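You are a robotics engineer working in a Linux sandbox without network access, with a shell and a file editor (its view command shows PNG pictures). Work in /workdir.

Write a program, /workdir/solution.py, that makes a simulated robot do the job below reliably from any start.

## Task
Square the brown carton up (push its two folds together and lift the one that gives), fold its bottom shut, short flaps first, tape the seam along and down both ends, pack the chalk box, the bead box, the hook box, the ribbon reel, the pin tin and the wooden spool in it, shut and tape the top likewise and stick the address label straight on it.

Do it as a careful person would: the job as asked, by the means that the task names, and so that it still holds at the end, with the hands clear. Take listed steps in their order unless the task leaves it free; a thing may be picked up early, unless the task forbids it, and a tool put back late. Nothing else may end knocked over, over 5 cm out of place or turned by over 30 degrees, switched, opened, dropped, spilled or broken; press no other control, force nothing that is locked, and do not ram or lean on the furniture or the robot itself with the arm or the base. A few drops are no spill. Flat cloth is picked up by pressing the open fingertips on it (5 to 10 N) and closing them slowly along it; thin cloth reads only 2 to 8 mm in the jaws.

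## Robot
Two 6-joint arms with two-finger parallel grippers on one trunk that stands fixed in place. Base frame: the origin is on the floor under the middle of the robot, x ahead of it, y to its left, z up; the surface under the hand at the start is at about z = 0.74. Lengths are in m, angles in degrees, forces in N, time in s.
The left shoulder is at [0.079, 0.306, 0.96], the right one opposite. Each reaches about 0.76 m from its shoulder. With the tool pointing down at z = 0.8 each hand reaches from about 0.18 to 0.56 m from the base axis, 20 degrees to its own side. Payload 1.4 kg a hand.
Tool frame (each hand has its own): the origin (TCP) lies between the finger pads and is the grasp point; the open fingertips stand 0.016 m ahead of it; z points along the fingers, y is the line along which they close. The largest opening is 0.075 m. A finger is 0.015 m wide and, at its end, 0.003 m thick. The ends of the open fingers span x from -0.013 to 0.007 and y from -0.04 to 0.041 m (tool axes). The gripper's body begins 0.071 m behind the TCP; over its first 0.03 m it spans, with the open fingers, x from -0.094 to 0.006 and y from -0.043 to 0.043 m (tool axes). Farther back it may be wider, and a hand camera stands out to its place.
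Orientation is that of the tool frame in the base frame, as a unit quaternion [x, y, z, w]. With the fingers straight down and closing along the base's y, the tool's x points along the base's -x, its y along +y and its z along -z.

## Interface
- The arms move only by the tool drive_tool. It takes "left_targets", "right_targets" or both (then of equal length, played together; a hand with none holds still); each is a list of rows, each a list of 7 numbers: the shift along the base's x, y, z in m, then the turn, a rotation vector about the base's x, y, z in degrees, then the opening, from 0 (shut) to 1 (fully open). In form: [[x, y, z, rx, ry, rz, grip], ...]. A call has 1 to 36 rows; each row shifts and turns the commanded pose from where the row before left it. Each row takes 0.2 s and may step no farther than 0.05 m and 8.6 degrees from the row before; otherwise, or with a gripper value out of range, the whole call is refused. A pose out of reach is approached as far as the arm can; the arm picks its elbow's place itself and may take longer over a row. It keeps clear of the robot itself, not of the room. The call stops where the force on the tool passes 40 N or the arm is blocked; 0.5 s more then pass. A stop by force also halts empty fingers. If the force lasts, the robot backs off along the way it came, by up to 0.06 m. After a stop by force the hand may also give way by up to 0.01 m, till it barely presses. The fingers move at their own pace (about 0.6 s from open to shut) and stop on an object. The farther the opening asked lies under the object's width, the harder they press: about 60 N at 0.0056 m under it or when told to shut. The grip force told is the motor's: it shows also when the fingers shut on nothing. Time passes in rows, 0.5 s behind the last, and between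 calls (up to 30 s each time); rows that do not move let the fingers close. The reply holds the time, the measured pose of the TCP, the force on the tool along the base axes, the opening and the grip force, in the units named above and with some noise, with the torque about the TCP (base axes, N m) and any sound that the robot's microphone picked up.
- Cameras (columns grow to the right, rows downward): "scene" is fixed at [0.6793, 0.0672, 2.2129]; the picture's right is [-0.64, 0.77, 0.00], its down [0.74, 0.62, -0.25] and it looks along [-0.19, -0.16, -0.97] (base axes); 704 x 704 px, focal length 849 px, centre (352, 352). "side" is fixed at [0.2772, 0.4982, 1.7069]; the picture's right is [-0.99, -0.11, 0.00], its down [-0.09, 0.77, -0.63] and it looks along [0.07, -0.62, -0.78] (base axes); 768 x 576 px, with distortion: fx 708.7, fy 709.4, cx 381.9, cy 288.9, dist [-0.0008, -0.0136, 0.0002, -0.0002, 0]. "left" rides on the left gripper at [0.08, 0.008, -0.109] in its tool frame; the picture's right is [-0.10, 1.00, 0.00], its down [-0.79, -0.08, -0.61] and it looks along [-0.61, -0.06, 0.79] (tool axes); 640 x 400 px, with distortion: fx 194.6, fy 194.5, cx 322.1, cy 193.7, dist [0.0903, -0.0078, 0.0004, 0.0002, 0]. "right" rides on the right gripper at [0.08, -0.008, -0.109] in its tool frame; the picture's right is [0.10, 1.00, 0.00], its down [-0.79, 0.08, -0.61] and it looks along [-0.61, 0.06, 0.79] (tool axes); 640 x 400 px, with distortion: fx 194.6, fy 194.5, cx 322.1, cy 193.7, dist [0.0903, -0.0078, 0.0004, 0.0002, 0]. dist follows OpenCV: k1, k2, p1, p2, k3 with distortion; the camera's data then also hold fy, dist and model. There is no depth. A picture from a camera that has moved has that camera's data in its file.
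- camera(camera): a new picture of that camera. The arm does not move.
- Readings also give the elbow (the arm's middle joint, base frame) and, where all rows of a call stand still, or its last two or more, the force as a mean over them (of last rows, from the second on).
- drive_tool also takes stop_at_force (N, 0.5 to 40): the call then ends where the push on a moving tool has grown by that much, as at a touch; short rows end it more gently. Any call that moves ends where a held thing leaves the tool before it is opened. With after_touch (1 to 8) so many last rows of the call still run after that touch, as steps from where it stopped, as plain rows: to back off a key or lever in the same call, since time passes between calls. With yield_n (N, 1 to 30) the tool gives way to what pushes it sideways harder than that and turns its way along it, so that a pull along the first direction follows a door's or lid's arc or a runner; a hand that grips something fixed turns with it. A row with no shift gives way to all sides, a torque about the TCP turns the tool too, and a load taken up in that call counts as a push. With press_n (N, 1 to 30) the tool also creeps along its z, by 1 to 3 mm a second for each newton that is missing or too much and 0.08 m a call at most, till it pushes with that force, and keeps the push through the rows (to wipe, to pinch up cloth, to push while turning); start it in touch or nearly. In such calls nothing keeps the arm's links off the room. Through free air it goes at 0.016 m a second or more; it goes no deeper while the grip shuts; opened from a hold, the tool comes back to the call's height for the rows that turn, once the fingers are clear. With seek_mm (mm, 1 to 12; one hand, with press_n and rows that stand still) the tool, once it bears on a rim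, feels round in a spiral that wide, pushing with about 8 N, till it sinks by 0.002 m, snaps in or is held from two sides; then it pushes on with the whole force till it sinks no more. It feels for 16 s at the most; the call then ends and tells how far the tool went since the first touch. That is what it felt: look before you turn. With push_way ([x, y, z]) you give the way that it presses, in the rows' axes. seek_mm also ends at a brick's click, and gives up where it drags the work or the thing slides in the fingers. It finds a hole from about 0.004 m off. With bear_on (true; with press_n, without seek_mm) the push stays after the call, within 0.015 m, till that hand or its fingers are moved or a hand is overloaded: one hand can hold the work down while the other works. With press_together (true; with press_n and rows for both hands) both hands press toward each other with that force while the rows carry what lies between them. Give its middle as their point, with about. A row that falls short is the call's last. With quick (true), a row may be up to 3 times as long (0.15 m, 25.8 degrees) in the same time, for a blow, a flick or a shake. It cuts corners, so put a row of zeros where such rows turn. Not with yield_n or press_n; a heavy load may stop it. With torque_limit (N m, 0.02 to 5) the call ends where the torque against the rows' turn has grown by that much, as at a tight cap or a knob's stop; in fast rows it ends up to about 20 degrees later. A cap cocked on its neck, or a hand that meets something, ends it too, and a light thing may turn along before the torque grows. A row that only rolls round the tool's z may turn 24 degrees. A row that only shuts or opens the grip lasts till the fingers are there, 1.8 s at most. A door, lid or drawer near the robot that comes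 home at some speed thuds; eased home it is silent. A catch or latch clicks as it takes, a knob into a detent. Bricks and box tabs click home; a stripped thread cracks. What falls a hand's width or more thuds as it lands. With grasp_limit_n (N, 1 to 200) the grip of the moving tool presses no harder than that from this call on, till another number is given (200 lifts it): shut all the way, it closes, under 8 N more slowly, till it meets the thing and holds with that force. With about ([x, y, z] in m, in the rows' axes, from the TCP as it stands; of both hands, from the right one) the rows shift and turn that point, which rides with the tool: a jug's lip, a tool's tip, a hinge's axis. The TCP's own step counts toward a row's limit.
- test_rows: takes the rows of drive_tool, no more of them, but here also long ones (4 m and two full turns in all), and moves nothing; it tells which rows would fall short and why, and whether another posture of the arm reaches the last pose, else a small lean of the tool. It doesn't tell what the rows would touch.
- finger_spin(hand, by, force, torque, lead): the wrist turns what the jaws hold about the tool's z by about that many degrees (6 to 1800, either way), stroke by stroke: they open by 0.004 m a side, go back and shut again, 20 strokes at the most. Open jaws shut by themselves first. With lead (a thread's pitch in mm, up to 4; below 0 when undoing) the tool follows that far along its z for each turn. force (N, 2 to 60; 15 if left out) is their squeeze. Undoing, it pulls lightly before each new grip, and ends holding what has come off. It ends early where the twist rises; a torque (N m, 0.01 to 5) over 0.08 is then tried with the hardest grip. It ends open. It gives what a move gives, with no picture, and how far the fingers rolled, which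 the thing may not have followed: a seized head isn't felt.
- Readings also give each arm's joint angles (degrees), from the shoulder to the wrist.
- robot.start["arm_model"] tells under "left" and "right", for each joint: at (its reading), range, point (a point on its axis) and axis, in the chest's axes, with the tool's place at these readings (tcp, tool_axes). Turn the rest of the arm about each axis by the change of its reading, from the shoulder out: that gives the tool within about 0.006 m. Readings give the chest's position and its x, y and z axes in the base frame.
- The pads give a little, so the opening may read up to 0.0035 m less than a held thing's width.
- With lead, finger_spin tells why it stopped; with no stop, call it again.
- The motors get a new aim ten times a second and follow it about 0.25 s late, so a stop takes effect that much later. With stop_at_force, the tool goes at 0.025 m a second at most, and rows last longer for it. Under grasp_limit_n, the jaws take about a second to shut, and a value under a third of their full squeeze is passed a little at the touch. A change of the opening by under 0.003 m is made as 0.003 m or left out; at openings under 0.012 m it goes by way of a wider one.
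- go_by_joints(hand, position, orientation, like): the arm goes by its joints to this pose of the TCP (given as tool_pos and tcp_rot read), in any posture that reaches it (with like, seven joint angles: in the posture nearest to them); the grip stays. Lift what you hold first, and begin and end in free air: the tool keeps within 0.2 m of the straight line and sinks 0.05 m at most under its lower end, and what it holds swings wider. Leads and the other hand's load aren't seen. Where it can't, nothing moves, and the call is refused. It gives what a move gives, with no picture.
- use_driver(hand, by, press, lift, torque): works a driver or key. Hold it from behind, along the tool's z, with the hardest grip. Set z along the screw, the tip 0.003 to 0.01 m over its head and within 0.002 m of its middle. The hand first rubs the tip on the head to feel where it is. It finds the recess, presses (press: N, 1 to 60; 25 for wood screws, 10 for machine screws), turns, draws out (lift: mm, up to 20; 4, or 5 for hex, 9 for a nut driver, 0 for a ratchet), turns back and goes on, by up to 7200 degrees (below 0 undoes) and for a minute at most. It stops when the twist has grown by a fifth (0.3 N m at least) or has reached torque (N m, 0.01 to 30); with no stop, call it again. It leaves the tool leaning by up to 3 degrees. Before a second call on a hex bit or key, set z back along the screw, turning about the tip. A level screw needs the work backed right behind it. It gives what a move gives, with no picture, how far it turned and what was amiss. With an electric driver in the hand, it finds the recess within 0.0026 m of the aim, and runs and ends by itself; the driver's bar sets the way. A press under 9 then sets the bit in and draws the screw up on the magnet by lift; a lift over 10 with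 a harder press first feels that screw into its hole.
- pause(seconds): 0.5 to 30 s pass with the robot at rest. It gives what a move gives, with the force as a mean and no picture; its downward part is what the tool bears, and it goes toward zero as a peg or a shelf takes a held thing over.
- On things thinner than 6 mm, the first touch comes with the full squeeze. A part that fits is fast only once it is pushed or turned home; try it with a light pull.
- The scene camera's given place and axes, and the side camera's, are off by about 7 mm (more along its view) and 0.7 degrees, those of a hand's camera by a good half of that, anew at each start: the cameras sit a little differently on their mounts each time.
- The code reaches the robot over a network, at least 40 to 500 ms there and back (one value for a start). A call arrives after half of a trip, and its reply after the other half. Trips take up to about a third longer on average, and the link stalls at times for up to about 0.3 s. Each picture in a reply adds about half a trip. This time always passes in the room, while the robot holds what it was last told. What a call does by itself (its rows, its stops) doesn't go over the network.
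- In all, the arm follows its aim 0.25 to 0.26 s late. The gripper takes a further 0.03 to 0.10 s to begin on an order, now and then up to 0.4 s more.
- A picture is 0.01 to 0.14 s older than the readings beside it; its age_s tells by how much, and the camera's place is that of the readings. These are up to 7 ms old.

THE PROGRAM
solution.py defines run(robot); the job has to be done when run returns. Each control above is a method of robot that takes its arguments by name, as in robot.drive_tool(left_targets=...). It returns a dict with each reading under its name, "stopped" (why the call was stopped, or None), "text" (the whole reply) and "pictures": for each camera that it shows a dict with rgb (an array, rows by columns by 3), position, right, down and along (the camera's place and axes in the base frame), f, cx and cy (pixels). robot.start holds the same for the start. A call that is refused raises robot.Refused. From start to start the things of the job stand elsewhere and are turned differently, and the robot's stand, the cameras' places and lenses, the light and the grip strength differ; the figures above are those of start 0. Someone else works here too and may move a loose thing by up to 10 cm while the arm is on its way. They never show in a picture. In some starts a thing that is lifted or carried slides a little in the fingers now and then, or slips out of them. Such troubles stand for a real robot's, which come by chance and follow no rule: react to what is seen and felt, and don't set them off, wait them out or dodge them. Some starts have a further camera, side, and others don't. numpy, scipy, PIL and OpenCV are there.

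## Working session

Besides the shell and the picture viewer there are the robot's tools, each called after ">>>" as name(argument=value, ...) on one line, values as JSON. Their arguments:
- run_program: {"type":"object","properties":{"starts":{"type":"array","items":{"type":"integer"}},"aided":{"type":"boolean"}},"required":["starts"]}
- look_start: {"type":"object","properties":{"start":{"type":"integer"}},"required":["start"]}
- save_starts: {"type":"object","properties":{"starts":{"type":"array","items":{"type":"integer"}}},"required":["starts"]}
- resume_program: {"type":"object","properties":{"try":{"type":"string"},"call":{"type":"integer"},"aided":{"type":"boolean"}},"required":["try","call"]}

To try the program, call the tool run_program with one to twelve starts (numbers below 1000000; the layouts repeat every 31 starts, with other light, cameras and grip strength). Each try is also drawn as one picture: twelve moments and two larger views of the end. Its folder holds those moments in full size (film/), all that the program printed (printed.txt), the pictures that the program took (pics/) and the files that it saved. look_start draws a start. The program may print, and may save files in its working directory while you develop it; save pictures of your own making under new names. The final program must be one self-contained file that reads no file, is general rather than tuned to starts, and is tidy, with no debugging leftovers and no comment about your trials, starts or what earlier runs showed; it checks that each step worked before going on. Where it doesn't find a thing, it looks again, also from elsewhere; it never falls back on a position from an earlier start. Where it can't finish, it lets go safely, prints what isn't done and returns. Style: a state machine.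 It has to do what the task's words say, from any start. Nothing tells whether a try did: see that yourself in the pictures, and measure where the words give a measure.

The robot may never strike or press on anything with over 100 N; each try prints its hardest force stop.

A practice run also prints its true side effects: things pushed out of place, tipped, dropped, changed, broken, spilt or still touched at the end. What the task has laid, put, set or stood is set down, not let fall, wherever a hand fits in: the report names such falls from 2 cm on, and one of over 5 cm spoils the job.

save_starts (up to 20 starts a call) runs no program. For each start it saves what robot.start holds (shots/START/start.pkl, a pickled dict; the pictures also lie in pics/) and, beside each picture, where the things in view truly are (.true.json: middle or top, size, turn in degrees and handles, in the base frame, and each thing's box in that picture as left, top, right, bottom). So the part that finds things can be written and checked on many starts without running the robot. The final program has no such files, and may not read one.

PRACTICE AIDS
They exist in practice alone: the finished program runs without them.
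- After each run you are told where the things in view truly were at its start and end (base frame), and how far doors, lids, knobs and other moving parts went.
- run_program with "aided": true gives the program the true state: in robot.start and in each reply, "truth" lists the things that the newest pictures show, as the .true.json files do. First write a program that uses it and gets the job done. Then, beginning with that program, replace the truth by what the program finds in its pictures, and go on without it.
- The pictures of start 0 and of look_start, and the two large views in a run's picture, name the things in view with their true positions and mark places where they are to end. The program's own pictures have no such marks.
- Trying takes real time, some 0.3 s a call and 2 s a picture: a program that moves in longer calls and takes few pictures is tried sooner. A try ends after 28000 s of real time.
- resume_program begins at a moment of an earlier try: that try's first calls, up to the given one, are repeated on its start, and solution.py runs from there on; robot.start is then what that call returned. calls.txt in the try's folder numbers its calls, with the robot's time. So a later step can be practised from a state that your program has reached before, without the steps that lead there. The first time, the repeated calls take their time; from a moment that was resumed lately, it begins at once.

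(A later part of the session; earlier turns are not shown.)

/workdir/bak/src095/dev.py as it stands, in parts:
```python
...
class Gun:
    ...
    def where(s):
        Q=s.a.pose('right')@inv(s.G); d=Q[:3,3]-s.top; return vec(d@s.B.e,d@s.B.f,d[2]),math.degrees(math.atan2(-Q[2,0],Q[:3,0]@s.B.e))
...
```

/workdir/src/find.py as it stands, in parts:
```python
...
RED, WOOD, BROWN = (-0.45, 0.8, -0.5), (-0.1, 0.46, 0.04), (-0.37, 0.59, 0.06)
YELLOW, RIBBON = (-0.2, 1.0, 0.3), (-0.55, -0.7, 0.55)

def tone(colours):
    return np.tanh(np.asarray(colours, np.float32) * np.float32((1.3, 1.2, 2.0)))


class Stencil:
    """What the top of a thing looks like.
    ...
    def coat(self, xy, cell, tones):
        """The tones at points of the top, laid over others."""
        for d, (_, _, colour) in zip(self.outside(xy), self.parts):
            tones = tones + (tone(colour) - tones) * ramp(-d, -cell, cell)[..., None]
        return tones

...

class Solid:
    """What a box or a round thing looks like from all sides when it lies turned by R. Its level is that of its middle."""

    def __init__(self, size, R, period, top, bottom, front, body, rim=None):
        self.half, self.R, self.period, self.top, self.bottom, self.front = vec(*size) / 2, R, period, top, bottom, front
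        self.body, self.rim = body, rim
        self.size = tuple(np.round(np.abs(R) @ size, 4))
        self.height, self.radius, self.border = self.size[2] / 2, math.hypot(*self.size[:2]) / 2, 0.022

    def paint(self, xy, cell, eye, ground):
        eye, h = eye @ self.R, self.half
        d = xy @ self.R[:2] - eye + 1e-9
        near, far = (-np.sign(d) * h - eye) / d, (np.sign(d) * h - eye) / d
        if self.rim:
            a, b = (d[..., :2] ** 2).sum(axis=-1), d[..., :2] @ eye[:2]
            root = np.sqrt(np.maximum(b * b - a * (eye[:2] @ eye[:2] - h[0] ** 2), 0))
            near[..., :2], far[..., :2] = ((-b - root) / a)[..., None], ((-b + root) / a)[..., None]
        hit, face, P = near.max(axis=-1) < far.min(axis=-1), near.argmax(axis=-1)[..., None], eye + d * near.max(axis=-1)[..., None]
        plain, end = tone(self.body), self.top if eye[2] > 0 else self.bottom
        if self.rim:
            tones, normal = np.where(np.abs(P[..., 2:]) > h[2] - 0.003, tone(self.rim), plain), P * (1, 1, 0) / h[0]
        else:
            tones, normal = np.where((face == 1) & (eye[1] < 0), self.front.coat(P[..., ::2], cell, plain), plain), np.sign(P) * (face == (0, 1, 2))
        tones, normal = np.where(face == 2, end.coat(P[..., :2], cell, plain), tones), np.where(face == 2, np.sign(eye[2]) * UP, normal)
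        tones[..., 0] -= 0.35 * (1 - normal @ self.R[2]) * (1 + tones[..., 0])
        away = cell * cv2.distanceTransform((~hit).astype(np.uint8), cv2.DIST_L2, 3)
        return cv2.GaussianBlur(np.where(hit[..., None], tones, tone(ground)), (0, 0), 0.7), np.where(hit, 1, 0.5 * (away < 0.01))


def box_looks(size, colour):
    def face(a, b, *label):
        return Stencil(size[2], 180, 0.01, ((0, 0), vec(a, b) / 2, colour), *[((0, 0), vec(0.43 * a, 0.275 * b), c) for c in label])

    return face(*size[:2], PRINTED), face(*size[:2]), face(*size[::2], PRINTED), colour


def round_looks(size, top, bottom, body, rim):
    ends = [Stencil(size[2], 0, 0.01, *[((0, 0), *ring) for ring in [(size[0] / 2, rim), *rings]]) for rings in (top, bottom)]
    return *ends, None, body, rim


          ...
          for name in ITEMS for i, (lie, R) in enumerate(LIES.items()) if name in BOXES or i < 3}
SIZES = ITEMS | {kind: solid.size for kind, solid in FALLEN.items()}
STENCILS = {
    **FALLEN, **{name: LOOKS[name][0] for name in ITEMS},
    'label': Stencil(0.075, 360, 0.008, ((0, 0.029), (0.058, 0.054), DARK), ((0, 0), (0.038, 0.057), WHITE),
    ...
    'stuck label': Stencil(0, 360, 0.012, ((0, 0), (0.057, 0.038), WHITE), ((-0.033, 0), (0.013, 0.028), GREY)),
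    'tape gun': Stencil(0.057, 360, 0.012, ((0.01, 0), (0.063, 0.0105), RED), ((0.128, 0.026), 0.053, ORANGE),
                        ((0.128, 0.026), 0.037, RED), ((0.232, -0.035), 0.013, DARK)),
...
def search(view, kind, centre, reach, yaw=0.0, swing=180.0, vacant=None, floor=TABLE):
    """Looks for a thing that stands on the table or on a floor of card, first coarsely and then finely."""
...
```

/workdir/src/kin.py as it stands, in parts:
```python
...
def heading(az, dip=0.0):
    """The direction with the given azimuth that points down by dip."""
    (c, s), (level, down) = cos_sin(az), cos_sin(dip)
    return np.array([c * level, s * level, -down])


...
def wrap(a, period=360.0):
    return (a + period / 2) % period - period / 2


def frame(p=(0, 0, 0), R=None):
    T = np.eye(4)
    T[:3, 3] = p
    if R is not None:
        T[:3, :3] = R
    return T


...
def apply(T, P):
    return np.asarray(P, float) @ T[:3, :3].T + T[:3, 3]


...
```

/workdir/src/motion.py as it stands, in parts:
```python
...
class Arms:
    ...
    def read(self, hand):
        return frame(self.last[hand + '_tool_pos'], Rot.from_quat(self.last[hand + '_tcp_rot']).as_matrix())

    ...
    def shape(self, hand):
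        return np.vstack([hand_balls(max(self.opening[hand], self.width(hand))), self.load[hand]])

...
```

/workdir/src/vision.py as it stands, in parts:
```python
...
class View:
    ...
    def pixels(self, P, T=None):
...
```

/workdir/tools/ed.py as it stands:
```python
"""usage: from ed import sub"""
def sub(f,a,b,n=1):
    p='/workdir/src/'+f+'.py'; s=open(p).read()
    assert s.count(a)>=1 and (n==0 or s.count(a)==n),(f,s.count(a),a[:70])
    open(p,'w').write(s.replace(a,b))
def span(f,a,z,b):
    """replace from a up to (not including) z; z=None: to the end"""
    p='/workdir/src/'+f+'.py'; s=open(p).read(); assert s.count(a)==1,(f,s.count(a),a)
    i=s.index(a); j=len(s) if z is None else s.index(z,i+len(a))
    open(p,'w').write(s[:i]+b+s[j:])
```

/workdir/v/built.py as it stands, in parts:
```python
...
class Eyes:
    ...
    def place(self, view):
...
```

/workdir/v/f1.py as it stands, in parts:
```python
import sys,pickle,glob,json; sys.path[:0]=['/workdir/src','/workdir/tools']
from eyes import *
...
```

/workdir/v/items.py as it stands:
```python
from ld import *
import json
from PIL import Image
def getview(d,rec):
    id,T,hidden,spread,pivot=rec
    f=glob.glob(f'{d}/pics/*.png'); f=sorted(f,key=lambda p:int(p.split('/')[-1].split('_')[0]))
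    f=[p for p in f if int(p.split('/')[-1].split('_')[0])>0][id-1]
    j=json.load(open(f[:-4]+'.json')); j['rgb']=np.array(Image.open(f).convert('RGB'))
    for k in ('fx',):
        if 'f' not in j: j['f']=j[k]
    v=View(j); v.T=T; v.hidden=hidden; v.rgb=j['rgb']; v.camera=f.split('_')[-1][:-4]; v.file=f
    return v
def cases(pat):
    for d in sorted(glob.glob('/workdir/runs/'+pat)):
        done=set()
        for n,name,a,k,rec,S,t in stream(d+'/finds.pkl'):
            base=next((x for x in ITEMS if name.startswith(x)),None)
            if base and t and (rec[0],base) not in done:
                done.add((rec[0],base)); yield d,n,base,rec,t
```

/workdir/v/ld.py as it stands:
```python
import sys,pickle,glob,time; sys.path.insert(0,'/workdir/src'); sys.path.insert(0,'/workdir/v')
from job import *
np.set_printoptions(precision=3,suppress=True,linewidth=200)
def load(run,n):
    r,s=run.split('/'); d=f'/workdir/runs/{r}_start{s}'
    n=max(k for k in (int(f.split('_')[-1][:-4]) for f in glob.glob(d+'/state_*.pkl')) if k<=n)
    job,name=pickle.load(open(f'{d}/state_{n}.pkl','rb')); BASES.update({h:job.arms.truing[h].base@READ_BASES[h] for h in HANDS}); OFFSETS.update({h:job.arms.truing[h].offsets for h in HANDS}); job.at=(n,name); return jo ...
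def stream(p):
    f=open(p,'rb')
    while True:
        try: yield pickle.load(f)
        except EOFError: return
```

View /workdir/v/a.png

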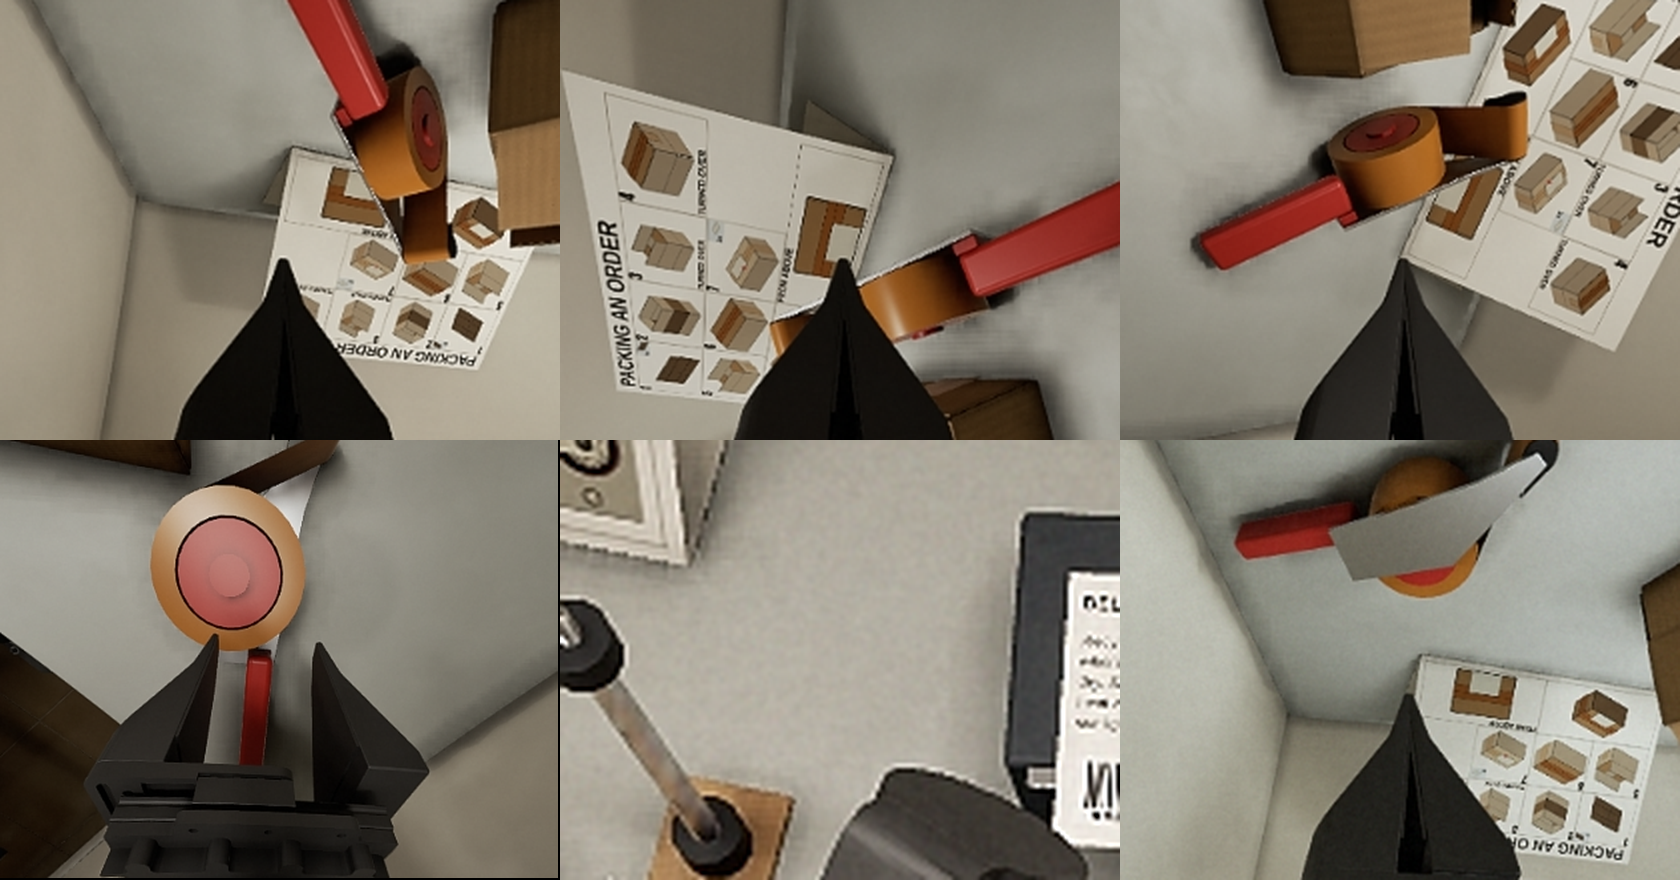

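```bash
cd /workdir; grep -n "def getview" -A8 v/items.py; grep -n "Q_LOW\|Q_HIGH" src/kin.py | head -3; grep -n "def pointing" -A6 src/kin.py; grep -n "def spare" -A10 src/kin.py; sed -n 1,58p src/body.py; cat > v/t1.py <<'E'
from ld import *
for d in ('099_start5','101_start45'):
    for r in stream(f'/workdir/runs/{d}/finds.pkl'):
        if r[1]=='tape gun' and (255<r[0]<280 if d[0]=='0' else 833<r[0]<847): print(d,r[0],r[4][0],r[4][1][:3,3],r[6])
E
cd v; python3 t1.py | cut -c1-330 | sed -n '1,3p;10,12p'
```

```text
4:def getview(d,rec):
5-    id,T,hidden,spread,pivot=rec
6-    f=glob.glob(f'{d}/pics/*.png'); f=sorted(f,key=lambda p:int(p.split('/')[-1].split('_')[0]))
7-    f=[p for p in f if int(p.split('/')[-1].split('_')[0])>0][id-1]
8-    j=json.load(open(f[:-4]+'.json')); j['rgb']=np.array(Image.open(f).convert('RGB'))
9-    for k in ('fx',):
10-        if 'f' not in j: j['f']=j[k]
11-    v=View(j); v.T=T; v.hidden=hidden; v.rgb=j['rgb']; v.camera=f.split('_')[-1][:-4]; v.file=f
12-    return v
18:Q_LOW = np.array([-148.0, -88.0, 21.0, -88.0, -88.0, -118.0])
19:Q_HIGH = np.array([148.0, 118.0, 175.0, 88.0, 88.0, 118.0])
209:    return float(min((read - Q_LOW).min(), (Q_HIGH - read).min(), q[2] - 26.0, 500 * (wrist_radius(q) - 0.07)))
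131:def pointing(az, dip, roll=0.0):
132-    """Tool orientation that points along a heading; with no roll the fingers close level and the camera is below."""
133-    return rz(az) @ ry(90 + dip) @ rz(roll)
134-
135-
136-def blend(A, B, s):
137-    return frame(A[:3, 3] + s * (B[:3, 3] - A[:3, 3]), spin(s * rotvec(B[:3, :3] @ A[:3, :3].T)) @ A[:3, :3])
204:def spare(hand, q):
205-    """Degrees that the joints have to spare; negative where a pose is out of reach."""
206-    if q is None:
207-        return -90.0
208-    read = q - OFFSETS[hand]
209-    return float(min((read - Q_LOW).min(), (Q_HIGH - read).min(), q[2] - 26.0, 500 * (wrist_radius(q) - 0.07)))
210-
211-
212-def joint_axes(hand, q):
213-    """A point on the axis of each joint, and the axes."""
214-    shoulder, elbow, pitch, yaw, _ = chain(BASES[hand], q)
from kin import *


# ---------------------------------------------------------------- room and clearances

class Block:
    """A box in the room, given by the frame of its middle and its half sizes. Fingers may touch it if it is work."""

    def __init__(self, T, half, work=False):
        self.T, self.half, self.work = T, np.asarray(half, float), work
        self.rows = np.column_stack([T[:3, :3].T, -T[:3, 3] @ T[:3, :3], self.half])


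def distances(P, blocks):
    """How far each point is from the nearest block; negative inside of one."""
    if not blocks:
        return np.ones(len(P))
    rows = np.array([b.rows for b in blocks])
    d = np.abs(rows[:, :, :3] @ P.T + rows[:, :, 3:4]) - rows[:, :, 4:]
    return (np.sqrt((np.maximum(d, 0) ** 2).sum(axis=1)) + np.minimum(d.max(axis=1), 0)).min(axis=0)


def standing(p, yaw, size):
    """A box of the given size that stands on the table at p."""
    return Block(frame((p[0], p[1], TABLE + size[2] / 2), rz(yaw)), np.asarray(size) / 2)


TRUNK = [Block(frame((-0.1, 0, 0.8)), (0.255, 0.47, 0.115)), Block(frame((-0.08, 0, 1.5)), (0.05, 0.04, 0.7))]
FINGER = np.array([[0.0, 0.0015, 0.012, 0.004], [-0.002, 0.002, 0.0, 0.005], [-0.004, 0.003, -0.016, 0.007],
                   [-0.004, 0.006, -0.036, 0.009], [-0.026, 0.005, -0.04, 0.009], [-0.007, 0.011, -0.06, 0.013],
                   [-0.034, 0.011, -0.06, 0.013], [-0.062, 0.008, -0.066, 0.011], [-0.087, 0.004, -0.073, 0.01]])
PALM = np.array([[x, y, -0.089, 0.021] for x in (-0.013, -0.044, -0.075) for y in (-0.025, 0.025)]
                + [[-0.044, 0, -0.118, 0.032], [-0.044, 0, -0.15, 0.033], [0.0, 0, -0.108, 0.01],
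                   [0.03, 0, -0.113, 0.01], [0.055, 0, -0.118, 0.01], [0.089, 0, -0.126, 0.028]])
FINGERS = np.array([row * (1, s, 1, 1) for row in FINGER for s in (1, -1)])
TIP, TOUCHING, OPEN = vec(0, 0, 0.016), 12, 0.075


def tipped(p, R):
    """The tool pose that has the fingertips at p."""
    return frame(p - R @ TIP, R)


def hand_balls(opening):
    """Balls (x, y, z, radius) that fill the hand; the first TOUCHING of them are the fingers."""
    return np.vstack([FINGERS + np.sign(FINGERS) * (0, opening / 2, 0, 0), PALM])


def arm_balls(hand, q, shape):
    """Balls of the hand's shape and of the arm's links in the base frame."""
    shoulder, elbow, pitch, yaw, tool = chain(BASES[hand], q)
    s, e, p = shoulder[:3, 3], elbow[:3, 3], pitch[:3, 3]
    bend = apply(elbow, (0.04, 0, FORE[1]))
    links = [(*yaw[:3, 3], 0.036), (*apply(yaw, (0, 0, 0.063)), 0.035), (*p, 0.043)]
    links += [(*(p + (bend - p) * t), r) for t, r in ((0.25, 0.042), (0.5, 0.044), (0.75, 0.058), (1.0, 0.07))]
    links += [(*e, 0.052)] + [(*(s + (e - s) * t), 0.04) for t in (0.75, 0.5, 0.25)] + [(*s, 0.058)]
    return np.vstack([np.column_stack([apply(tool, shape[:, :3]), shape[:, 3]]), links])

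099_start5 264 99 [ 0.579 -0.088  1.847] {'name': 'red tape gun', 'centre': [0.426, -0.499, 0.816], 'size': [0.307, 0.125, 0.058], 'yaw': 28.0, 'tilt': 0, 'foot_top_z': [0.786, 0.846], 'handles': [[0.352, -0.558, 0.816]]}
099_start5 266 100 [ 0.187 -0.486  1.106] {'name': 'red tape gun', 'centre': [0.426, -0.499, 0.816], 'size': [0.307, 0.125, 0.058], 'yaw': 28.0, 'tilt': 0, 'foot_top_z': [0.786, 0.846], 'handles': [[0.352, -0.558, 0.816]]}
099_start5 267 101 [ 0.579 -0.088  1.847] {'name': 'red tape gun', 'centre': [0.426, -0.499, 0.816], 'size': [0.307, 0.125, 0.058], 'yaw': 28.0, 'tilt': 0, 'foot_top_z': [0.786, 0.846], 'handles': [[0.352, -0.558, 0.816]]}
101_start45 834 262 [ 0.299 -0.075  1.763] {'name': 'red tape gun', 'centre': [0.428, -0.446, 0.818], 'size': [0.307, 0.125, 0.058], 'yaw': 39.0, 'tilt': 0, 'foot_top_z': [0.788, 0.847], 'handles': [[0.366, -0.518, 0.818]]}
101_start45 836 263 [ 0.211 -0.493  1.024] {'name': 'red tape gun', 'centre': [0.428, -0.446, 0.818], 'size': [0.307, 0.125, 0.058], 'yaw': 39.0, 'tilt': 0, 'foot_top_z': [0.788, 0.847], 'handles': [[0.366, -0.518, 0.818]]}
101_start45 837 264 [ 0.299 -0.075  1.763] {'name': 'red tape gun', 'centre': [0.428, -0.446, 0.818], 'size': [0.307, 0.125, 0.058], 'yaw': 39.0, 'tilt': 0, 'foot_top_z': [0.788, 0.847], 'handles': [[0.366, -0.518, 0.818]]}
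```

```bash
cd /workdir; cat > v/t1.py <<'E'
from ld import *
from items import getview
from PIL import Image
def rect(v,T,ext=(-0.08,0.28,-0.09,0.11),c=0.0005):
    u,w=np.meshgrid(np.arange(ext[0],ext[1],c),np.arange(ext[3],ext[2],-c))
    P=apply(T,np.dstack([u,w,0*u])); im=v.read(v.rgb,v.pixels(P)).copy()
    for x in np.arange(-0.05,0.28,0.05): im[::4,int(round((x-ext[0])/c))]=(0,255,0)
    for y in np.arange(-0.05,0.11,0.05): im[int(round((ext[3]-y)/c)),::4]=(0,255,0)
    return im
R={r[0]:r for r in stream('/workdir/runs/099_start5/finds.pkl') if r[1]=='tape gun'}
print([(n,r[4][1][:3,3].round(2),round(r[5].score,2)) for n,r in R.items() if n<285])
out=[]
c=vec(0.468,-0.523,TABLE+0.057); 
for n in (266,269):
    v=getview('/workdir/runs/099_start5',R[n][4]); out.append(rect(v,frame(c,rz(107)@rx(180))@frame((-.0937,-.0165,0))))
R={r[0]:r for r in stream('/workdir/runs/101_start31/finds.pkl') if r[1]=='tape gun'}
ns=[n for n in R if R[n][4][1][2,3]<1.3][:2]
for n,z in zip((ns[0],ns[0]),(0.002,0.045)):
    v=getview('/workdir/runs/101_start31',R[n][4]); S=R[n][5]; out.append(rect(v,frame((*S.place[:2],TABLE+z),rz(S.yaw))))
Image.fromarray(np.vstack([np.hstack(out[:2]),np.hstack(out[2:])])).save('a.png')
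E
cd v; python3 t1.py
```

```text
[(27, array([ 0.58, -0.09,  1.85]), 0.91), (232, array([ 0.28, -0.61,  0.94]), 0.79), (245, array([ 0.45, -0.5 ,  0.99]), 0.61), (248, array([ 0.58, -0.09,  1.85]), 0.92), (264, array([ 0.58, -0.09,  1.85]), 0.41), (266, array([ 0.19, -0.49,  1.11]), 0.42), (267, array([ 0.58, -0.09,  1.85]), 0.41), (269, array([ 0.04, -0.56,  0.99]), 0.46), (270, array([ 0.58, -0.09,  1.85]), 0.41), (272, array([ 0.34, -0.5 ,  1.11]), 0.32), (273, array([ 0.58, -0.09,  1.85]), 0.39), (275, array([ 0.19, -0.43,  1.1 ]), 0.43), (276, array([ 0.58, -0.09,  1.85]), 0.41)]
```

View /workdir/v/a.png

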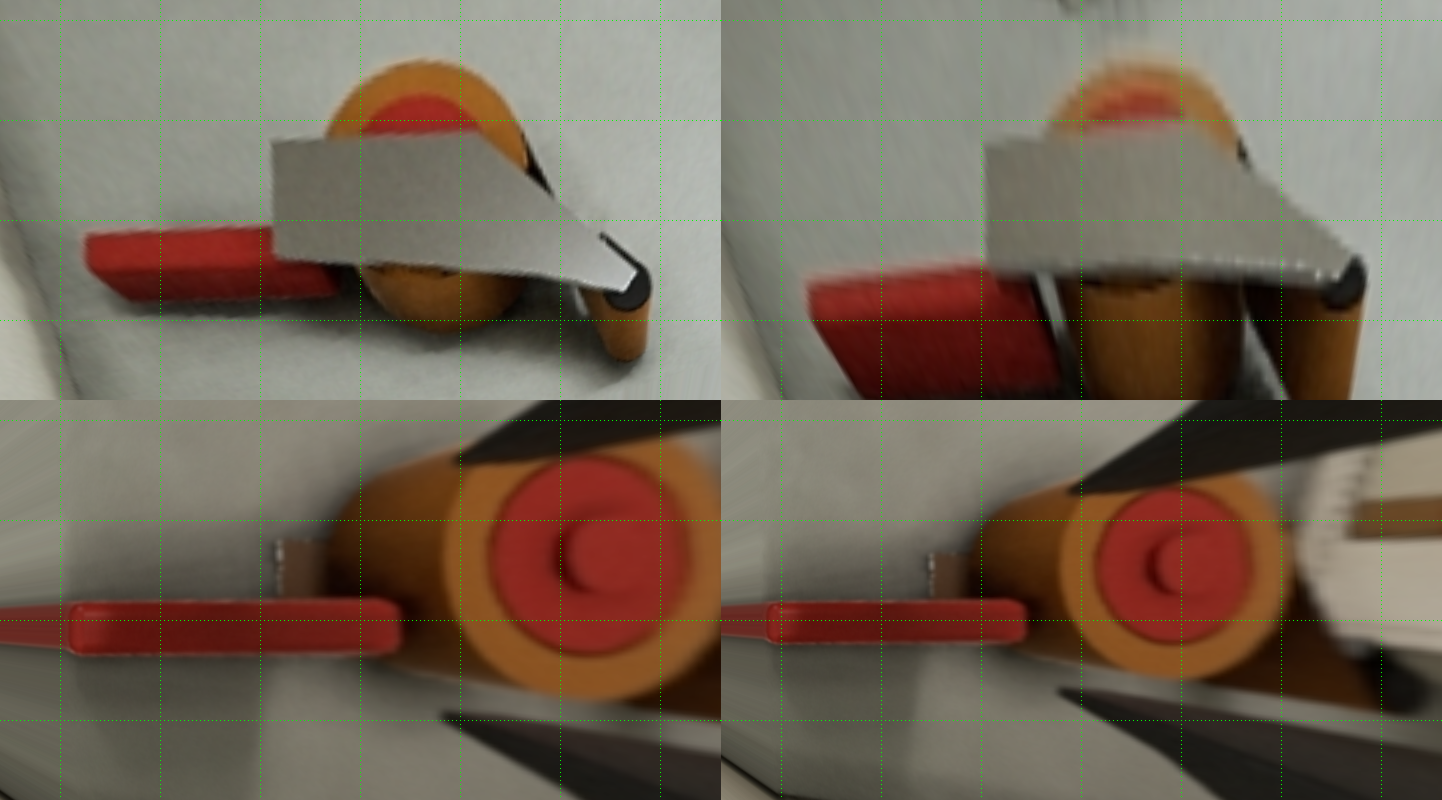

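```bash
cd /workdir; cat src/job4.py | sed -n 1,130p; grep -n "FALLEN\|LOOKS\|\.parts" src/job*.py src/plan.py src/room.py src/eyes.py | cut -c1-160
```

```text
from job3 import *


# ---------------------------------------------------------------- handling the items

ITEM_FORCE, OVER_RIM = 15, 0.2


class Packer(Taper):
    """The moves that take an item, put it elsewhere on the table or set it into the carton."""

    def lift_item(self, name, take):
        arms, kind, (hand, yaw, _) = self.arms, self.room.seen[name].kind, take
        opening = min(OPEN, gape(kind, yaw))
        TRACE('lift', kind, take)
        T = taking(self.approach(hand, name, lambda seen: over_item(taking(seen, take)), opening), take)
        arms.line(hand, blend(over_item(T), T, 0.45), step=0.012)
        arms.settle(hand, arms.cmd[hand])
        arms.shift(hand, 0.55 * (T - over_item(T))[:3, 3], step=0.008)
        if gap(arms.pose(hand), T)[0] < 0.011:
            arms.settle(hand, T, 0.0025)
        arms.grip(hand, 0, grasp_limit_n=ITEM_FORCE)
        TRACE('width', arms.width(hand), (arms.pose(hand) - T)[:3, 3])
        if not girth(kind, yaw) - 0.006 < arms.width(hand) < opening - 0.004:
            arms.grip(hand, opening)
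            arms.line(hand, over_item(T), step=0.012)
            raise Trouble('the fingers missed the ' + name)
        del self.room.seen[name]
        self.held, arms.load[hand] = (name, kind, take), np.array([[0, 0, 0.004, STENCILS[name].radius]])
        arms.line(hand, shifted(T, 0.015 * UP), over_item(T), step=0.012)

    def still_held(self):
        _, kind, (hand, yaw, _) = self.held
        return self.arms.width(hand) > girth(kind, yaw) - 0.009

    def release(self, hand, by):
        if not self.still_held():
            raise Trouble('the %s has left the fingers' % self.held[0])
        self.held, self.arms.load[hand] = None, NO_LOAD
        self.arms.play({hand: [self.arms.cmd[hand]]}, {hand: min(OPEN, self.arms.width(hand) + by)})

    def put_item(self, spot, T):
        (name, _, (hand, *_)), arms = self.held, self.arms
        self.go(hand, shifted(T, 0.05 * UP), step=0.028)
        arms.line(hand, shifted(T, 0.015 * UP), step=0.012)
        arms.play({hand: between(arms.cmd[hand], T, 0.004)}, stop_at_force=8)
        self.release(hand, 0.018)
        self.room.seen[name] = Sighting(spot.kind, vec(*spot.place[:2], TABLE + SIZES[spot.kind][2]), spot.yaw)
        arms.line(hand, over_item(T), step=0.015)

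    def put_back(self):
        """Puts a held item on any free spot."""
        self.put_item(*required(plan_put(*self.held[1:], None, self.room, self.around()), 'put an item down'))

    def lower(self, hand, T, height):
        """Lowers a hand from a height over T till it is there or catches on something. Returns by how much it misses T."""
        arms, over = self.arms, shifted(T, height * UP)
        arms.line(hand, over, step=0.01)
        if gap(arms.pose(hand), over)[0] < 0.018:
            arms.settle(hand, over)
        start = arms.cmd[hand]
        for drop in np.linspace(0.35, 1, 4) * (height + 0.001):
            arms.play({hand: between(arms.cmd[hand], shifted(start, -drop * UP), 0.005)}, stop_at_force=8)
            if gap(arms.pose(hand), shifted(over, -drop * UP))[0] > 0.009:
                break
        TRACE('inside', drop, (arms.pose(hand) - T)[:3, 3] @ self.carton.T[:3, :3], arms.force(hand))
        return (arms.pose(hand) - T)[:3, 3]

    def set_inside(self, way_in):
        (name, _, (hand, *_)), arms, (slot, flip, lean, offset, tilt) = self.held, self.arms, way_in
        above = shifted(in_slot(self.carton, name, *way_in), (OVER_RIM - slot[2]) * UP)
        self.go(hand, above, step=0.028, via=shifted(arms.cmd[hand], (above - arms.cmd[hand])[2, 3] * UP))
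        C = self.unmoved(loose(0.005, 2))
        T = in_slot(C, name, *way_in)
        entry = [shifted(T, past_flaps(C, T, arms.shape(hand)) + (up - slot[2]) * UP) for up in (OVER_RIM, 0.095)]
        arms.line(hand, *entry, step=0.01)
        TRACE('way in', name, vec(*slot), flip, lean, offset, tilt)
        for more in (2.5, -5, 0):
            miss = self.lower(hand, in_slot(C, name, slot, flip, lean, offset, tilt), max(0.06 - slot[2], 0.025))
            PEEK(self, hand)
            short = miss[2]
            if short + 0.0003 * abs(tilt) < 0.0178 or not self.still_held():
                break
            # A wrist that catches on the far flap swings the fingers toward it.
            lean, tilt = (lean - 1, tilt + 3) if miss @ C.f > 0.006 else (lean + more, tilt)
        else:
            fits = short + slot[2] + ITEMS[name][2] < headroom(abs(slot[0]) + STENCILS[name].radius)
            if short > (0.04 if fits and len(self.bumps) > 1 else 0.019):
                if short < 0.06:
                    self.bumps.append(standing(slot, 0, (0.02, 0.02, short + slot[2])))
                arms.line(hand, *entry[::-1], step=0.012)
                raise Trouble('the hand does not get into the carton')
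        self.release(hand, 0.012)
        self.packed[name] = slot_blocks(name, slot + max(short - 0.005, 0) * UP)
        arms.line(hand, shifted(arms.cmd[hand], (0.06 - slot[2]) * UP), *entry[::-1], step=0.012)

    def seek(self, name):
        """Looks for an item that has left the fingers: on the table and, if it left them near it, in the carton."""
        C, place, sightings = self.carton, self.room.seen[name].place, []
        away = distances(vec(*place[:2], C.middle[2])[None], [C.solid()])[0] if C.sealed and C.w[2] > 0.5 else 1.0
        taken = [Block(shifted(b.T, 0.05 * b.T[:3, 2]), b.half + (0.1, 0.1, 0.055)) for b in C.blocks()[1::3]]
        taken += [standing(C.middle + rz(C.yaw) @ blocks[0].T[:3, 3], 0, (0.03, 0.03, 0.1)) for blocks in self.packed.values()]
        self.park()
        for view in itertools.chain(self.views_into_carton() if away < 0.07 else (), self.views_of(place, 0.3)):
            seen = self.sight(view, name, *self.region(name))
            sightings.append((seen.score, False, seen))
            if away < 0.07:
                seen = self.sight(view, name, C.middle, 0.12, 0, 180, vacancy(taken, C.blocks()), floor=FLOOR)
                sightings.append((seen.score + 0.1 * (away < -0.02), True, seen))
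            score, inside, seen = max(sightings, key=lambda s: s[0])
            TRACE('seek', away, [(round(s[0], 2), s[2].kind[len(name):]) for s in sightings[-2:]])
            if score > 0.75:
                break
        if score < 0.53:
            raise Trouble('the %s was not found' % name)
        self.room.seen[name] = seen
        if inside:
            self.packed[name] = item_blocks(seen.kind, (seen.place - C.middle) @ C.T[:3, :3], seen.yaw - C.yaw)
            del self.room.seen[name]

    def views_into_carton(self):
        C = self.carton
        yield self.eyes.look('scene')
        for along in (0.03, -0.03):
            poses = [looking(vec(*C.middle[:2], FLOOR) + along * C.e, C.yaw + az, 85, 0.36, roll) for az, roll in variants((90, 60, 120), (0, 45, -45, 90, -90))]
            margin, T = best(poses, lambda T: [comfort({'right': T}, OPEN, self.around())])
            if margin > 2:
                self.go('right', T, OPEN)
                yield self.eyes.look('right')
        self.park()
src/job1.py:87:        kinds = [kind for kind in FALLEN if kind.startswith(name) and name in self.fallen] or [name]
src/job1.py:128:            P = np.array([apply(was.T, (*p, 0)) + d for p, _, _ in STENCILS[name].parts for d in 0.025 * SHELL[SHELL[:, 2] == 0][::3]])
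```

```bash
cd /workdir; cat > v/e1.py <<'E'
import sys; sys.path.insert(0,'/workdir/tools')
from ed import *
span('find','class Solid:','def box_looks','''class Solid:
    """A box or, if it has a rim, a round thing, with the looks of its faces."""

    def __init__(self, size, top, bottom, front, body, rim=None):
        self.half, self.top, self.bottom, self.front, self.body, self.rim = vec(*size) / 2, top, bottom, front, body, rim

    def cast(self, eye, d, up, cell):
        """How far along each of the rays d from the eye it is met, and its tone there."""
        h = self.half
        near, far = (-np.sign(d) * h - eye) / d, (np.sign(d) * h - eye) / d
        if self.rim:
            a, b = (d[:, :2] ** 2).sum(axis=1), d[:, :2] @ eye[:2]
            root = np.sqrt(np.maximum(b * b - a * (eye[:2] @ eye[:2] - h[0] ** 2), 0))
            near[:, :2], far[:, :2] = ((-b - root) / a)[:, None], ((-b + root) / a)[:, None]
        depth, face, plain, end = near.max(axis=1), near.argmax(axis=1)[:, None], tone(self.body), self.top if eye[2] > 0 else self.bottom
        P = eye + d * depth[:, None]
        if self.rim:
            tones, normal = np.where(np.abs(P[:, 2:]) > h[2] - 0.003, tone(self.rim), plain), P * (1, 1, 0) / h[0]
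        else:
            tones, normal = np.where((face == 1) & (eye[1] < 0), self.front.coat(P[:, ::2], cell, plain), plain), np.sign(P) * (face == (0, 1, 2))
        tones, normal = np.where(face == 2, end.coat(P[:, :2], cell, plain), tones), np.where(face == 2, np.sign(eye[2]) * UP, normal)
        tones[:, 0] -= 0.35 * (1 - normal @ up) * (1 + tones[:, 0])
        return np.where(depth < far.min(axis=1), depth, math.inf), tones


class Figure:
    """What a thing looks like from all sides. Its parts are solids, each with its frame from a level at the height."""

    def __init__(self, height, period, *parts):
        self.height, self.period, self.border, self.parts = height, period, 0.022, parts
        spans = np.array([np.abs(T[:3, 3]) + np.abs(T[:3, :3]) @ solid.half for T, solid in parts])
        self.size, self.radius = tuple(np.round(2 * spans.max(axis=0), 4)), np.linalg.norm(spans[:, :2], axis=1).max()

    def paint(self, xy, cell, eye, ground):
        d = np.dstack([xy, 0 * xy[..., 0]]) - eye + 1e-9
        depths, tones, lengths = np.full(d.shape[:2], math.inf), 0 * d + tone(ground), np.linalg.norm(d, axis=2)
        for T, solid in self.parts:
            R, way = T[:3, :3], T[:3, 3] - eye
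            near = d @ way > lengths * math.sqrt(max(way @ way - solid.half @ solid.half, 0))
            depth, tone_there = solid.cast(-way @ R, d[near] @ R, R[2], cell)
            tones[near], depths[near] = np.where((depth < depths[near])[:, None], tone_there, tones[near]), np.minimum(depth, depths[near])
        away = cell * cv2.distanceTransform(np.isinf(depths).astype(np.uint8), cv2.DIST_L2, 3)
        return cv2.GaussianBlur(tones, (0, 0), 0.7), np.where(away == 0, 1, 0.5 * (away < 0.01))


''')
span('find','def box_looks','ITEMS = ','''def box_looks(size, colour, *label):
    def face(a, b, *colours):
        return Stencil(size[2], 180, 0.01, ((0, 0), vec(a, b) / 2, colour), *[((0, 0), vec(0.43 * a, 0.275 * b), c) for c in colours])

    return Solid(size, face(*size[:2], *label), face(*size[:2]), face(*size[::2], *label), colour)


def round_looks(size, top, bottom, body, rim):
    ends = [Stencil(size[2], 0, 0.01, *[((0, 0), *ring) for ring in [(size[0] / 2, rim), *rings]]) for rings in (top, bottom)]
    return Solid(size, *ends, None, body, rim)


''')
span('find','LOOKS = ','SIZES = ','''LOOKS = {name: box_looks(size, BOXES[name], PRINTED) if name in BOXES else round_looks(size, *ROUNDS[name]) for name, size in ITEMS.items()}

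# The tape gun's x runs along its handle and its z along the roll's axle. Its parts: handle, roll, roller, tape and side plate.
GUN_PARTS = [(frame((0.007, 0, 0)), box_looks((0.13, 0.0215, 0.032), RED)),
             (frame((0.128, 0.026, 0)), round_looks((0.104, 0.104, 0.05), [(0.036, RED)], [(0.036, RED)], ORANGE, ORANGE)),
             (frame((0.232, -0.035, 0)), round_looks((0.028, 0.028, 0.052), [], [], ORANGE, DARK)),
             (frame((0.197, 0, 0), rz(-62)), box_looks((0.09, 0.002, 0.048), ORANGE)),
             (frame((0.108, 0.011, -0.028)), box_looks((0.104, 0.066, 0.002), STEEL)),
             (frame((0.185, -0.005, -0.028), rz(-27)), box_looks((0.1, 0.036, 0.002), STEEL))]
# The ways in which it can rest: its roll, its pitch and the height of its handle.
GUN_LIES = {'tape gun': (0, 0, 0.029), 'tape gun on its roll': (-90, 21, 0.031), 'tape gun on its roller': (90, 8, 0.018),
            'tape gun upside down': (-180, 0, 0.029)}

LIES = {' upright': np.eye(3), ' upside down': rx(180), ' on its side': rx(90), ' on its other side': rx(-90), ' on its end': ry(90)}
FALLEN = {name + lie: Figure(np.abs(R[2]) @ ITEMS[name] / 2, 360 * (name in BOXES or i > 1), (frame(R=R), LOOKS[name]))
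          for name in ITEMS for i, (lie, R) in enumerate(LIES.items()) if name in BOXES or i < 3}
FALLEN |= {kind: Figure(height, 360, *[(frame(R=ry(-pitch) @ rx(roll)) @ T, solid) for T, solid in GUN_PARTS])
           for kind, (roll, pitch, height) in GUN_LIES.items()}
''')
sub('find',"{kind: solid.size for kind, solid in FALLEN.items()}","{kind: figure.size for kind, figure in FALLEN.items()}")
sub('find',"LOOKS[name][0]","LOOKS[name].top")
sub('find',"YELLOW, RIBBON = (-0.2, 1.0, 0.3), (-0.55, -0.7, 0.55)","YELLOW, RIBBON, STEEL = (-0.2, 1.0, 0.3), (-0.55, -0.7, 0.55), (-0.2, 0.05, 0)")
sub('find',"    'tape gun': Stencil(0.057","    'old gun': Stencil(0.057")
E
python3 v/e1.py; cat > v/gun1.py <<'E'
from ld import *
from items import getview
import os
rows=[]
ds=sorted(glob.glob('/workdir/runs/101_*')+glob.glob('/workdir/runs/099_*'))[int(sys.argv[1])::2]
for d in ds:
    k=0
    for r in stream(d+'/finds.pkl'):
        t=r[6]
        if r[1]!='tape gun' or not t or t['centre'][2]>0.775 or r[2][1]==0.004: continue
        hand=r[4][1][2,3]<1.4
        k+=1
        if not hand and k>1: continue
        v=getview(d,r[4]); p=vec(*t['centre'])+rz(t['yaw'])@vec(-.0937,-.0165,0); o=[]
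        for kind in ('old gun','tape gun'):
            t0=time.time(); S=search(v,kind,*r[2]); e=(S.place+0.05*heading(S.yaw)-p-0.05*heading(t['yaw']))@rz(t['yaw'])*1000
            o+=[S.score,e[0],e[1],wrap(S.yaw-t['yaw'],360),time.time()-t0]
        rows.append((d[-11:],r[0],hand,o))
pickle.dump(rows,open('/tmp/g%s.pkl'%sys.argv[1],'wb'))
E
cat > v/gun2.py <<'E'
import pickle,numpy as np
np.set_printoptions(precision=2,suppress=True,linewidth=200)
R=pickle.load(open('/tmp/g0.pkl','rb'))+pickle.load(open('/tmp/g1.pkl','rb'))
for h in (0,1):
    A=np.array([r[3] for r in R if r[2]==h]); print(len(A)); print(np.percentile(A,[0,10,50,90,100],axis=0))
E
cd v; export OMP_NUM_THREADS=1; time (python3 gun1.py 0 & python3 gun1.py 1; wait); python3 gun2.py
```

```text
5
[[ 0.83 -2.9   5.87 -5.04  0.84  0.81 -3.26  1.6  -0.64  0.52]
 [ 0.86 -2.46  6.19 -4.36  0.85  0.85 -2.41  1.66 -0.57  0.52]
 [ 0.91 -0.03  8.99 -2.98  0.85  0.94 -0.21  2.79 -0.36  0.53]
 [ 0.91  2.53 10.56 -2.73  0.89  0.96  3.11  4.07  0.55  0.56]
 [ 0.91  3.53 11.06 -2.7   0.91  0.96  3.6   4.42  0.92  0.56]]
95
[[   0.31   -6.79   -3.81 -175.61    0.83    0.28   -2.31   -3.99  -30.15    0.49]
 [   0.42   -5.09   -2.15  -35.23    0.86    0.37   -1.23   -1.96  -28.23    0.52]
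 [   0.7     0.96    0.26   -0.29    0.89    0.76    2.03    0.94    0.7     0.56]
 [   0.81   27.35   39.6     0.71    2.05    0.9     5.61   19.93    1.47    1.62]
 [   0.88   62.64   64.97  125.52    2.15    1.01   10.23   57.93    8.4     1.74]]
real	2m4.255s
user	3m13.437s
sys	0m2.346s
```

```bash
cd /workdir/v; cat >> gun2.py <<'E'
for r in sorted(R,key=lambda r:r[3][5]):
    if r[3][5]<0.72 and r[0]!='101_start43': print(r[0],r[1],np.array(r[3])[[0,1,2,3,5,6,7,8]].round(1 if 0 else 2).tolist())
A=np.array([r[3] for r in R if r[2] and r[3][5]>0.55]); print(len(A)); print(np.percentile(A,[0,10,50,90,100],axis=0))
E
python3 gun2.py | tail -n +13 | awk 'NR<=4 || NR>18' | head -48
```

```text
/099_start5 316 [0.31, 62.64, 64.94, -175.61, 0.28, -1.26, 18.07, -28.23]
/099_start5 338 [0.32, 62.64, 64.94, -175.61, 0.28, -1.26, 18.07, -28.23]
/099_start5 294 [0.31, 60.78, 64.97, -174.97, 0.28, -1.26, 18.07, -28.23]
/099_start5 272 [0.32, 62.64, 64.94, -175.61, 0.28, -1.26, 18.07, -28.23]
/099_start5 335 [0.45, 27.47, 39.99, 122.28, 0.41, 5.83, 57.93, 8.4]
/099_start5 379 [0.45, 30.8, 42.3, 124.97, 0.41, 5.54, 56.98, 8.4]
/099_start5 313 [0.45, 27.18, 39.03, 122.28, 0.42, 3.04, 55.65, 8.4]
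/099_start5 357 [0.45, 27.77, 40.04, 123.58, 0.42, -2.06, 17.18, -24.85]
101_start37 783 [0.6, 2.58, -2.7, 0.36, 0.65, 3.59, -1.23, 0.06]
101_start37 304 [0.58, 2.72, -1.03, -0.29, 0.66, 3.08, -1.54, 0.7]
/099_start3 422 [0.5, 2.58, -2.71, 0.36, 0.66, 3.74, -3.47, 1.34]
/099_start3 980 [0.54, 1.62, -1.48, -1.18, 0.66, 1.73, -2.92, 0.41]
/099_start3 291 [0.54, 2.44, -1.11, 0.45, 0.66, 2.43, -0.89, 0.7]
/099_start5 245 [0.61, 3.27, -1.87, -0.94, 0.68, 5.37, -2.81, 0.7]
/099_start3 343 [0.58, 3.05, -1.9, 0.45, 0.69, 3.05, -1.68, 0.7]
101_start32 772 [0.61, 5.16, -2.34, 0.71, 0.7, 5.53, -2.83, 1.7]
/099_start8 713 [0.63, 4.43, -0.01, -0.94, 0.7, 4.6, 0.02, 0.7]
101_start45 815 [0.59, 2.1, -1.78, 0.36, 0.7, 3.5, -1.31, 0.7]
101_start45 276 [0.59, 2.04, -1.4, -0.59, 0.7, 3.03, -2.05, 0.97]
/099_start8 273 [0.63, 5.05, 1.43, -0.2, 0.71, 6.62, 0.98, 0.7]
101_start32 280 [0.61, 5.64, -1.46, 0.71, 0.71, 6.02, -1.96, 1.7]
101_start42 301 [0.62, 2.13, 0.42, 0.51, 0.71, 2.12, 0.73, 0.86]
/099_start1 333 [0.63, 2.66, 0.16, -0.94, 0.72, 3.89, -0.27, 0.7]
101_start42 797 [0.65, 1.09, 2.29, 0.39, 0.72, 2.03, 2.27, -0.02]
73
[[ 0.5  -6.79 -3.81 -2.69  0.83  0.65 -1.88 -3.99 -0.17  0.49]
 [ 0.6  -6.13 -2.26 -1.42  0.85  0.7   0.54 -2.04  0.06  0.51]
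 [ 0.76 -0.99 -0.33 -0.14  0.88  0.84  2.43  0.05  0.7   0.55]
 [ 0.82  3.68  3.78  0.71  0.92  0.91  5.94  2.26  1.34  0.59]
 [ 0.88  5.64  6.82  0.8   1.17  1.01 10.23  4.13  1.98  0.81]]
```

```bash
cd /workdir/v; cat > gun3.py <<'E'
from ld import *
from items import getview
d,a,b=[('/workdir/runs/099_start5',264,280),('/workdir/runs/101_start45',834,846)][int(sys.argv[1])]
k=0
for r in stream(d+'/finds.pkl'):
    if r[1]=='tape gun' and (a<=r[0]<=b or a-22<r[0]<a):
        v=getview(d,r[4]); o=[]
        if v.camera=='scene':
            k+=1
            if k>4: continue
        for kind in GUN_LIES:
            t0=time.time(); S=search(v,kind,r[2][0],0.25,0,180); o.append('%.2f (%.3f %.3f %4.0f)'%(S.score,*S.place[:2],S.yaw))
        print(r[0],v.camera,*o,'%.1fs'%(time.time()-t0))
E
export OMP_NUM_THREADS=1; python3 gun3.py 0 > /tmp/a & python3 gun3.py 1; wait; cat /tmp/a; ls ../shots | wc -l; ls ../shots/3 ../shots/3/pics
```

```text
815 right 0.70 (0.366 -0.517   39) 0.33 (0.365 -0.510   40) 0.41 (0.370 -0.512   42) 0.37 (0.370 -0.520   63) 1.7s
818 scene 0.83 (0.364 -0.513   39) 0.47 (0.365 -0.508   47) 0.36 (0.381 -0.510   53) 0.44 (0.368 -0.515   63) 1.6s
834 scene 0.51 (0.474 -0.457   36) 0.93 (0.476 -0.454   45) 0.59 (0.479 -0.455   49) 0.47 (0.481 -0.452 -142) 1.6s
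836 right 0.52 (0.840 -0.263   33) 0.93 (0.482 -0.454   47) 0.67 (0.512 -0.435   46) 0.37 (0.553 -0.407   33) 1.8s
837 scene 0.50 (0.474 -0.457   36) 0.92 (0.476 -0.454   45) 0.59 (0.479 -0.456   49) 0.47 (0.481 -0.452 -142) 1.7s
839 right 0.50 (0.477 -0.459   30) 0.95 (0.484 -0.457   47) 0.59 (0.626 -0.334   26) 0.37 (0.570 -0.335   11) 1.7s
840 scene 0.51 (0.474 -0.457   36) 0.93 (0.476 -0.454   45) 0.59 (0.479 -0.455   49) 0.47 (0.481 -0.452 -142) 1.6s
842 right 0.39 (0.478 -0.458   44) 0.46 (0.488 -0.463   52) 0.51 (0.496 -0.457   53) 0.39 (0.470 -0.461 -136) 1.7s
845 right 0.47 (0.492 -0.448   33) 0.91 (0.480 -0.457   47) 0.60 (0.490 -0.463   53) 0.41 (0.476 -0.458   34) 1.7s
245 right 0.68 (0.358 -0.565   30) 0.29 (0.305 -0.484  172) 0.37 (0.362 -0.564   35) 0.39 (0.364 -0.573   56) 1.6s
248 scene 0.95 (0.357 -0.563   30) 0.47 (0.360 -0.558   40) 0.34 (0.249 -0.420   89) 0.48 (0.350 -0.554   48) 1.6s
264 scene 0.37 (0.492 -0.613   89) 0.43 (0.487 -0.607   86) 0.31 (0.250 -0.385   88) 0.80 (0.482 -0.614  108) 1.6s
266 right 0.39 (0.484 -0.611   86) 0.32 (0.475 -0.614  110) 0.43 (0.484 -0.616  114) 0.83 (0.475 -0.614  105) 1.7s
267 scene 0.37 (0.492 -0.613   89) 0.43 (0.487 -0.607   86) 0.33 (0.250 -0.386   88) 0.80 (0.482 -0.614  108) 1.6s
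269 right 0.41 (0.464 -0.618  114) 0.29 (0.726 -0.407 -171) 0.26 (0.736 -0.347   12) 0.80 (0.469 -0.621  102) 1.8s
270 scene 0.37 (0.492 -0.613   89) 0.43 (0.489 -0.607   88) 0.33 (0.250 -0.386   89) 0.80 (0.482 -0.614  108) 1.6s
272 right 0.28 (0.472 -0.615   79) 0.28 (0.745 -0.498   -8) 0.35 (0.474 -0.592  117) 0.61 (0.478 -0.617  106) 1.6s
275 right 0.37 (0.464 -0.615   76) 0.32 (0.467 -0.604  106) 0.41 (0.476 -0.616  118) 0.75 (0.475 -0.617  105) 1.7s
31
../shots/3:
pics
start.pkl

../shots/3/pics:
000_left.json
000_left.png
000_left.true.json
000_right.json
000_right.png
000_right.true.json
000_scene.json
000_scene.png
000_scene.true.json
000_side.json
000_side.png
000_side.true.json
```

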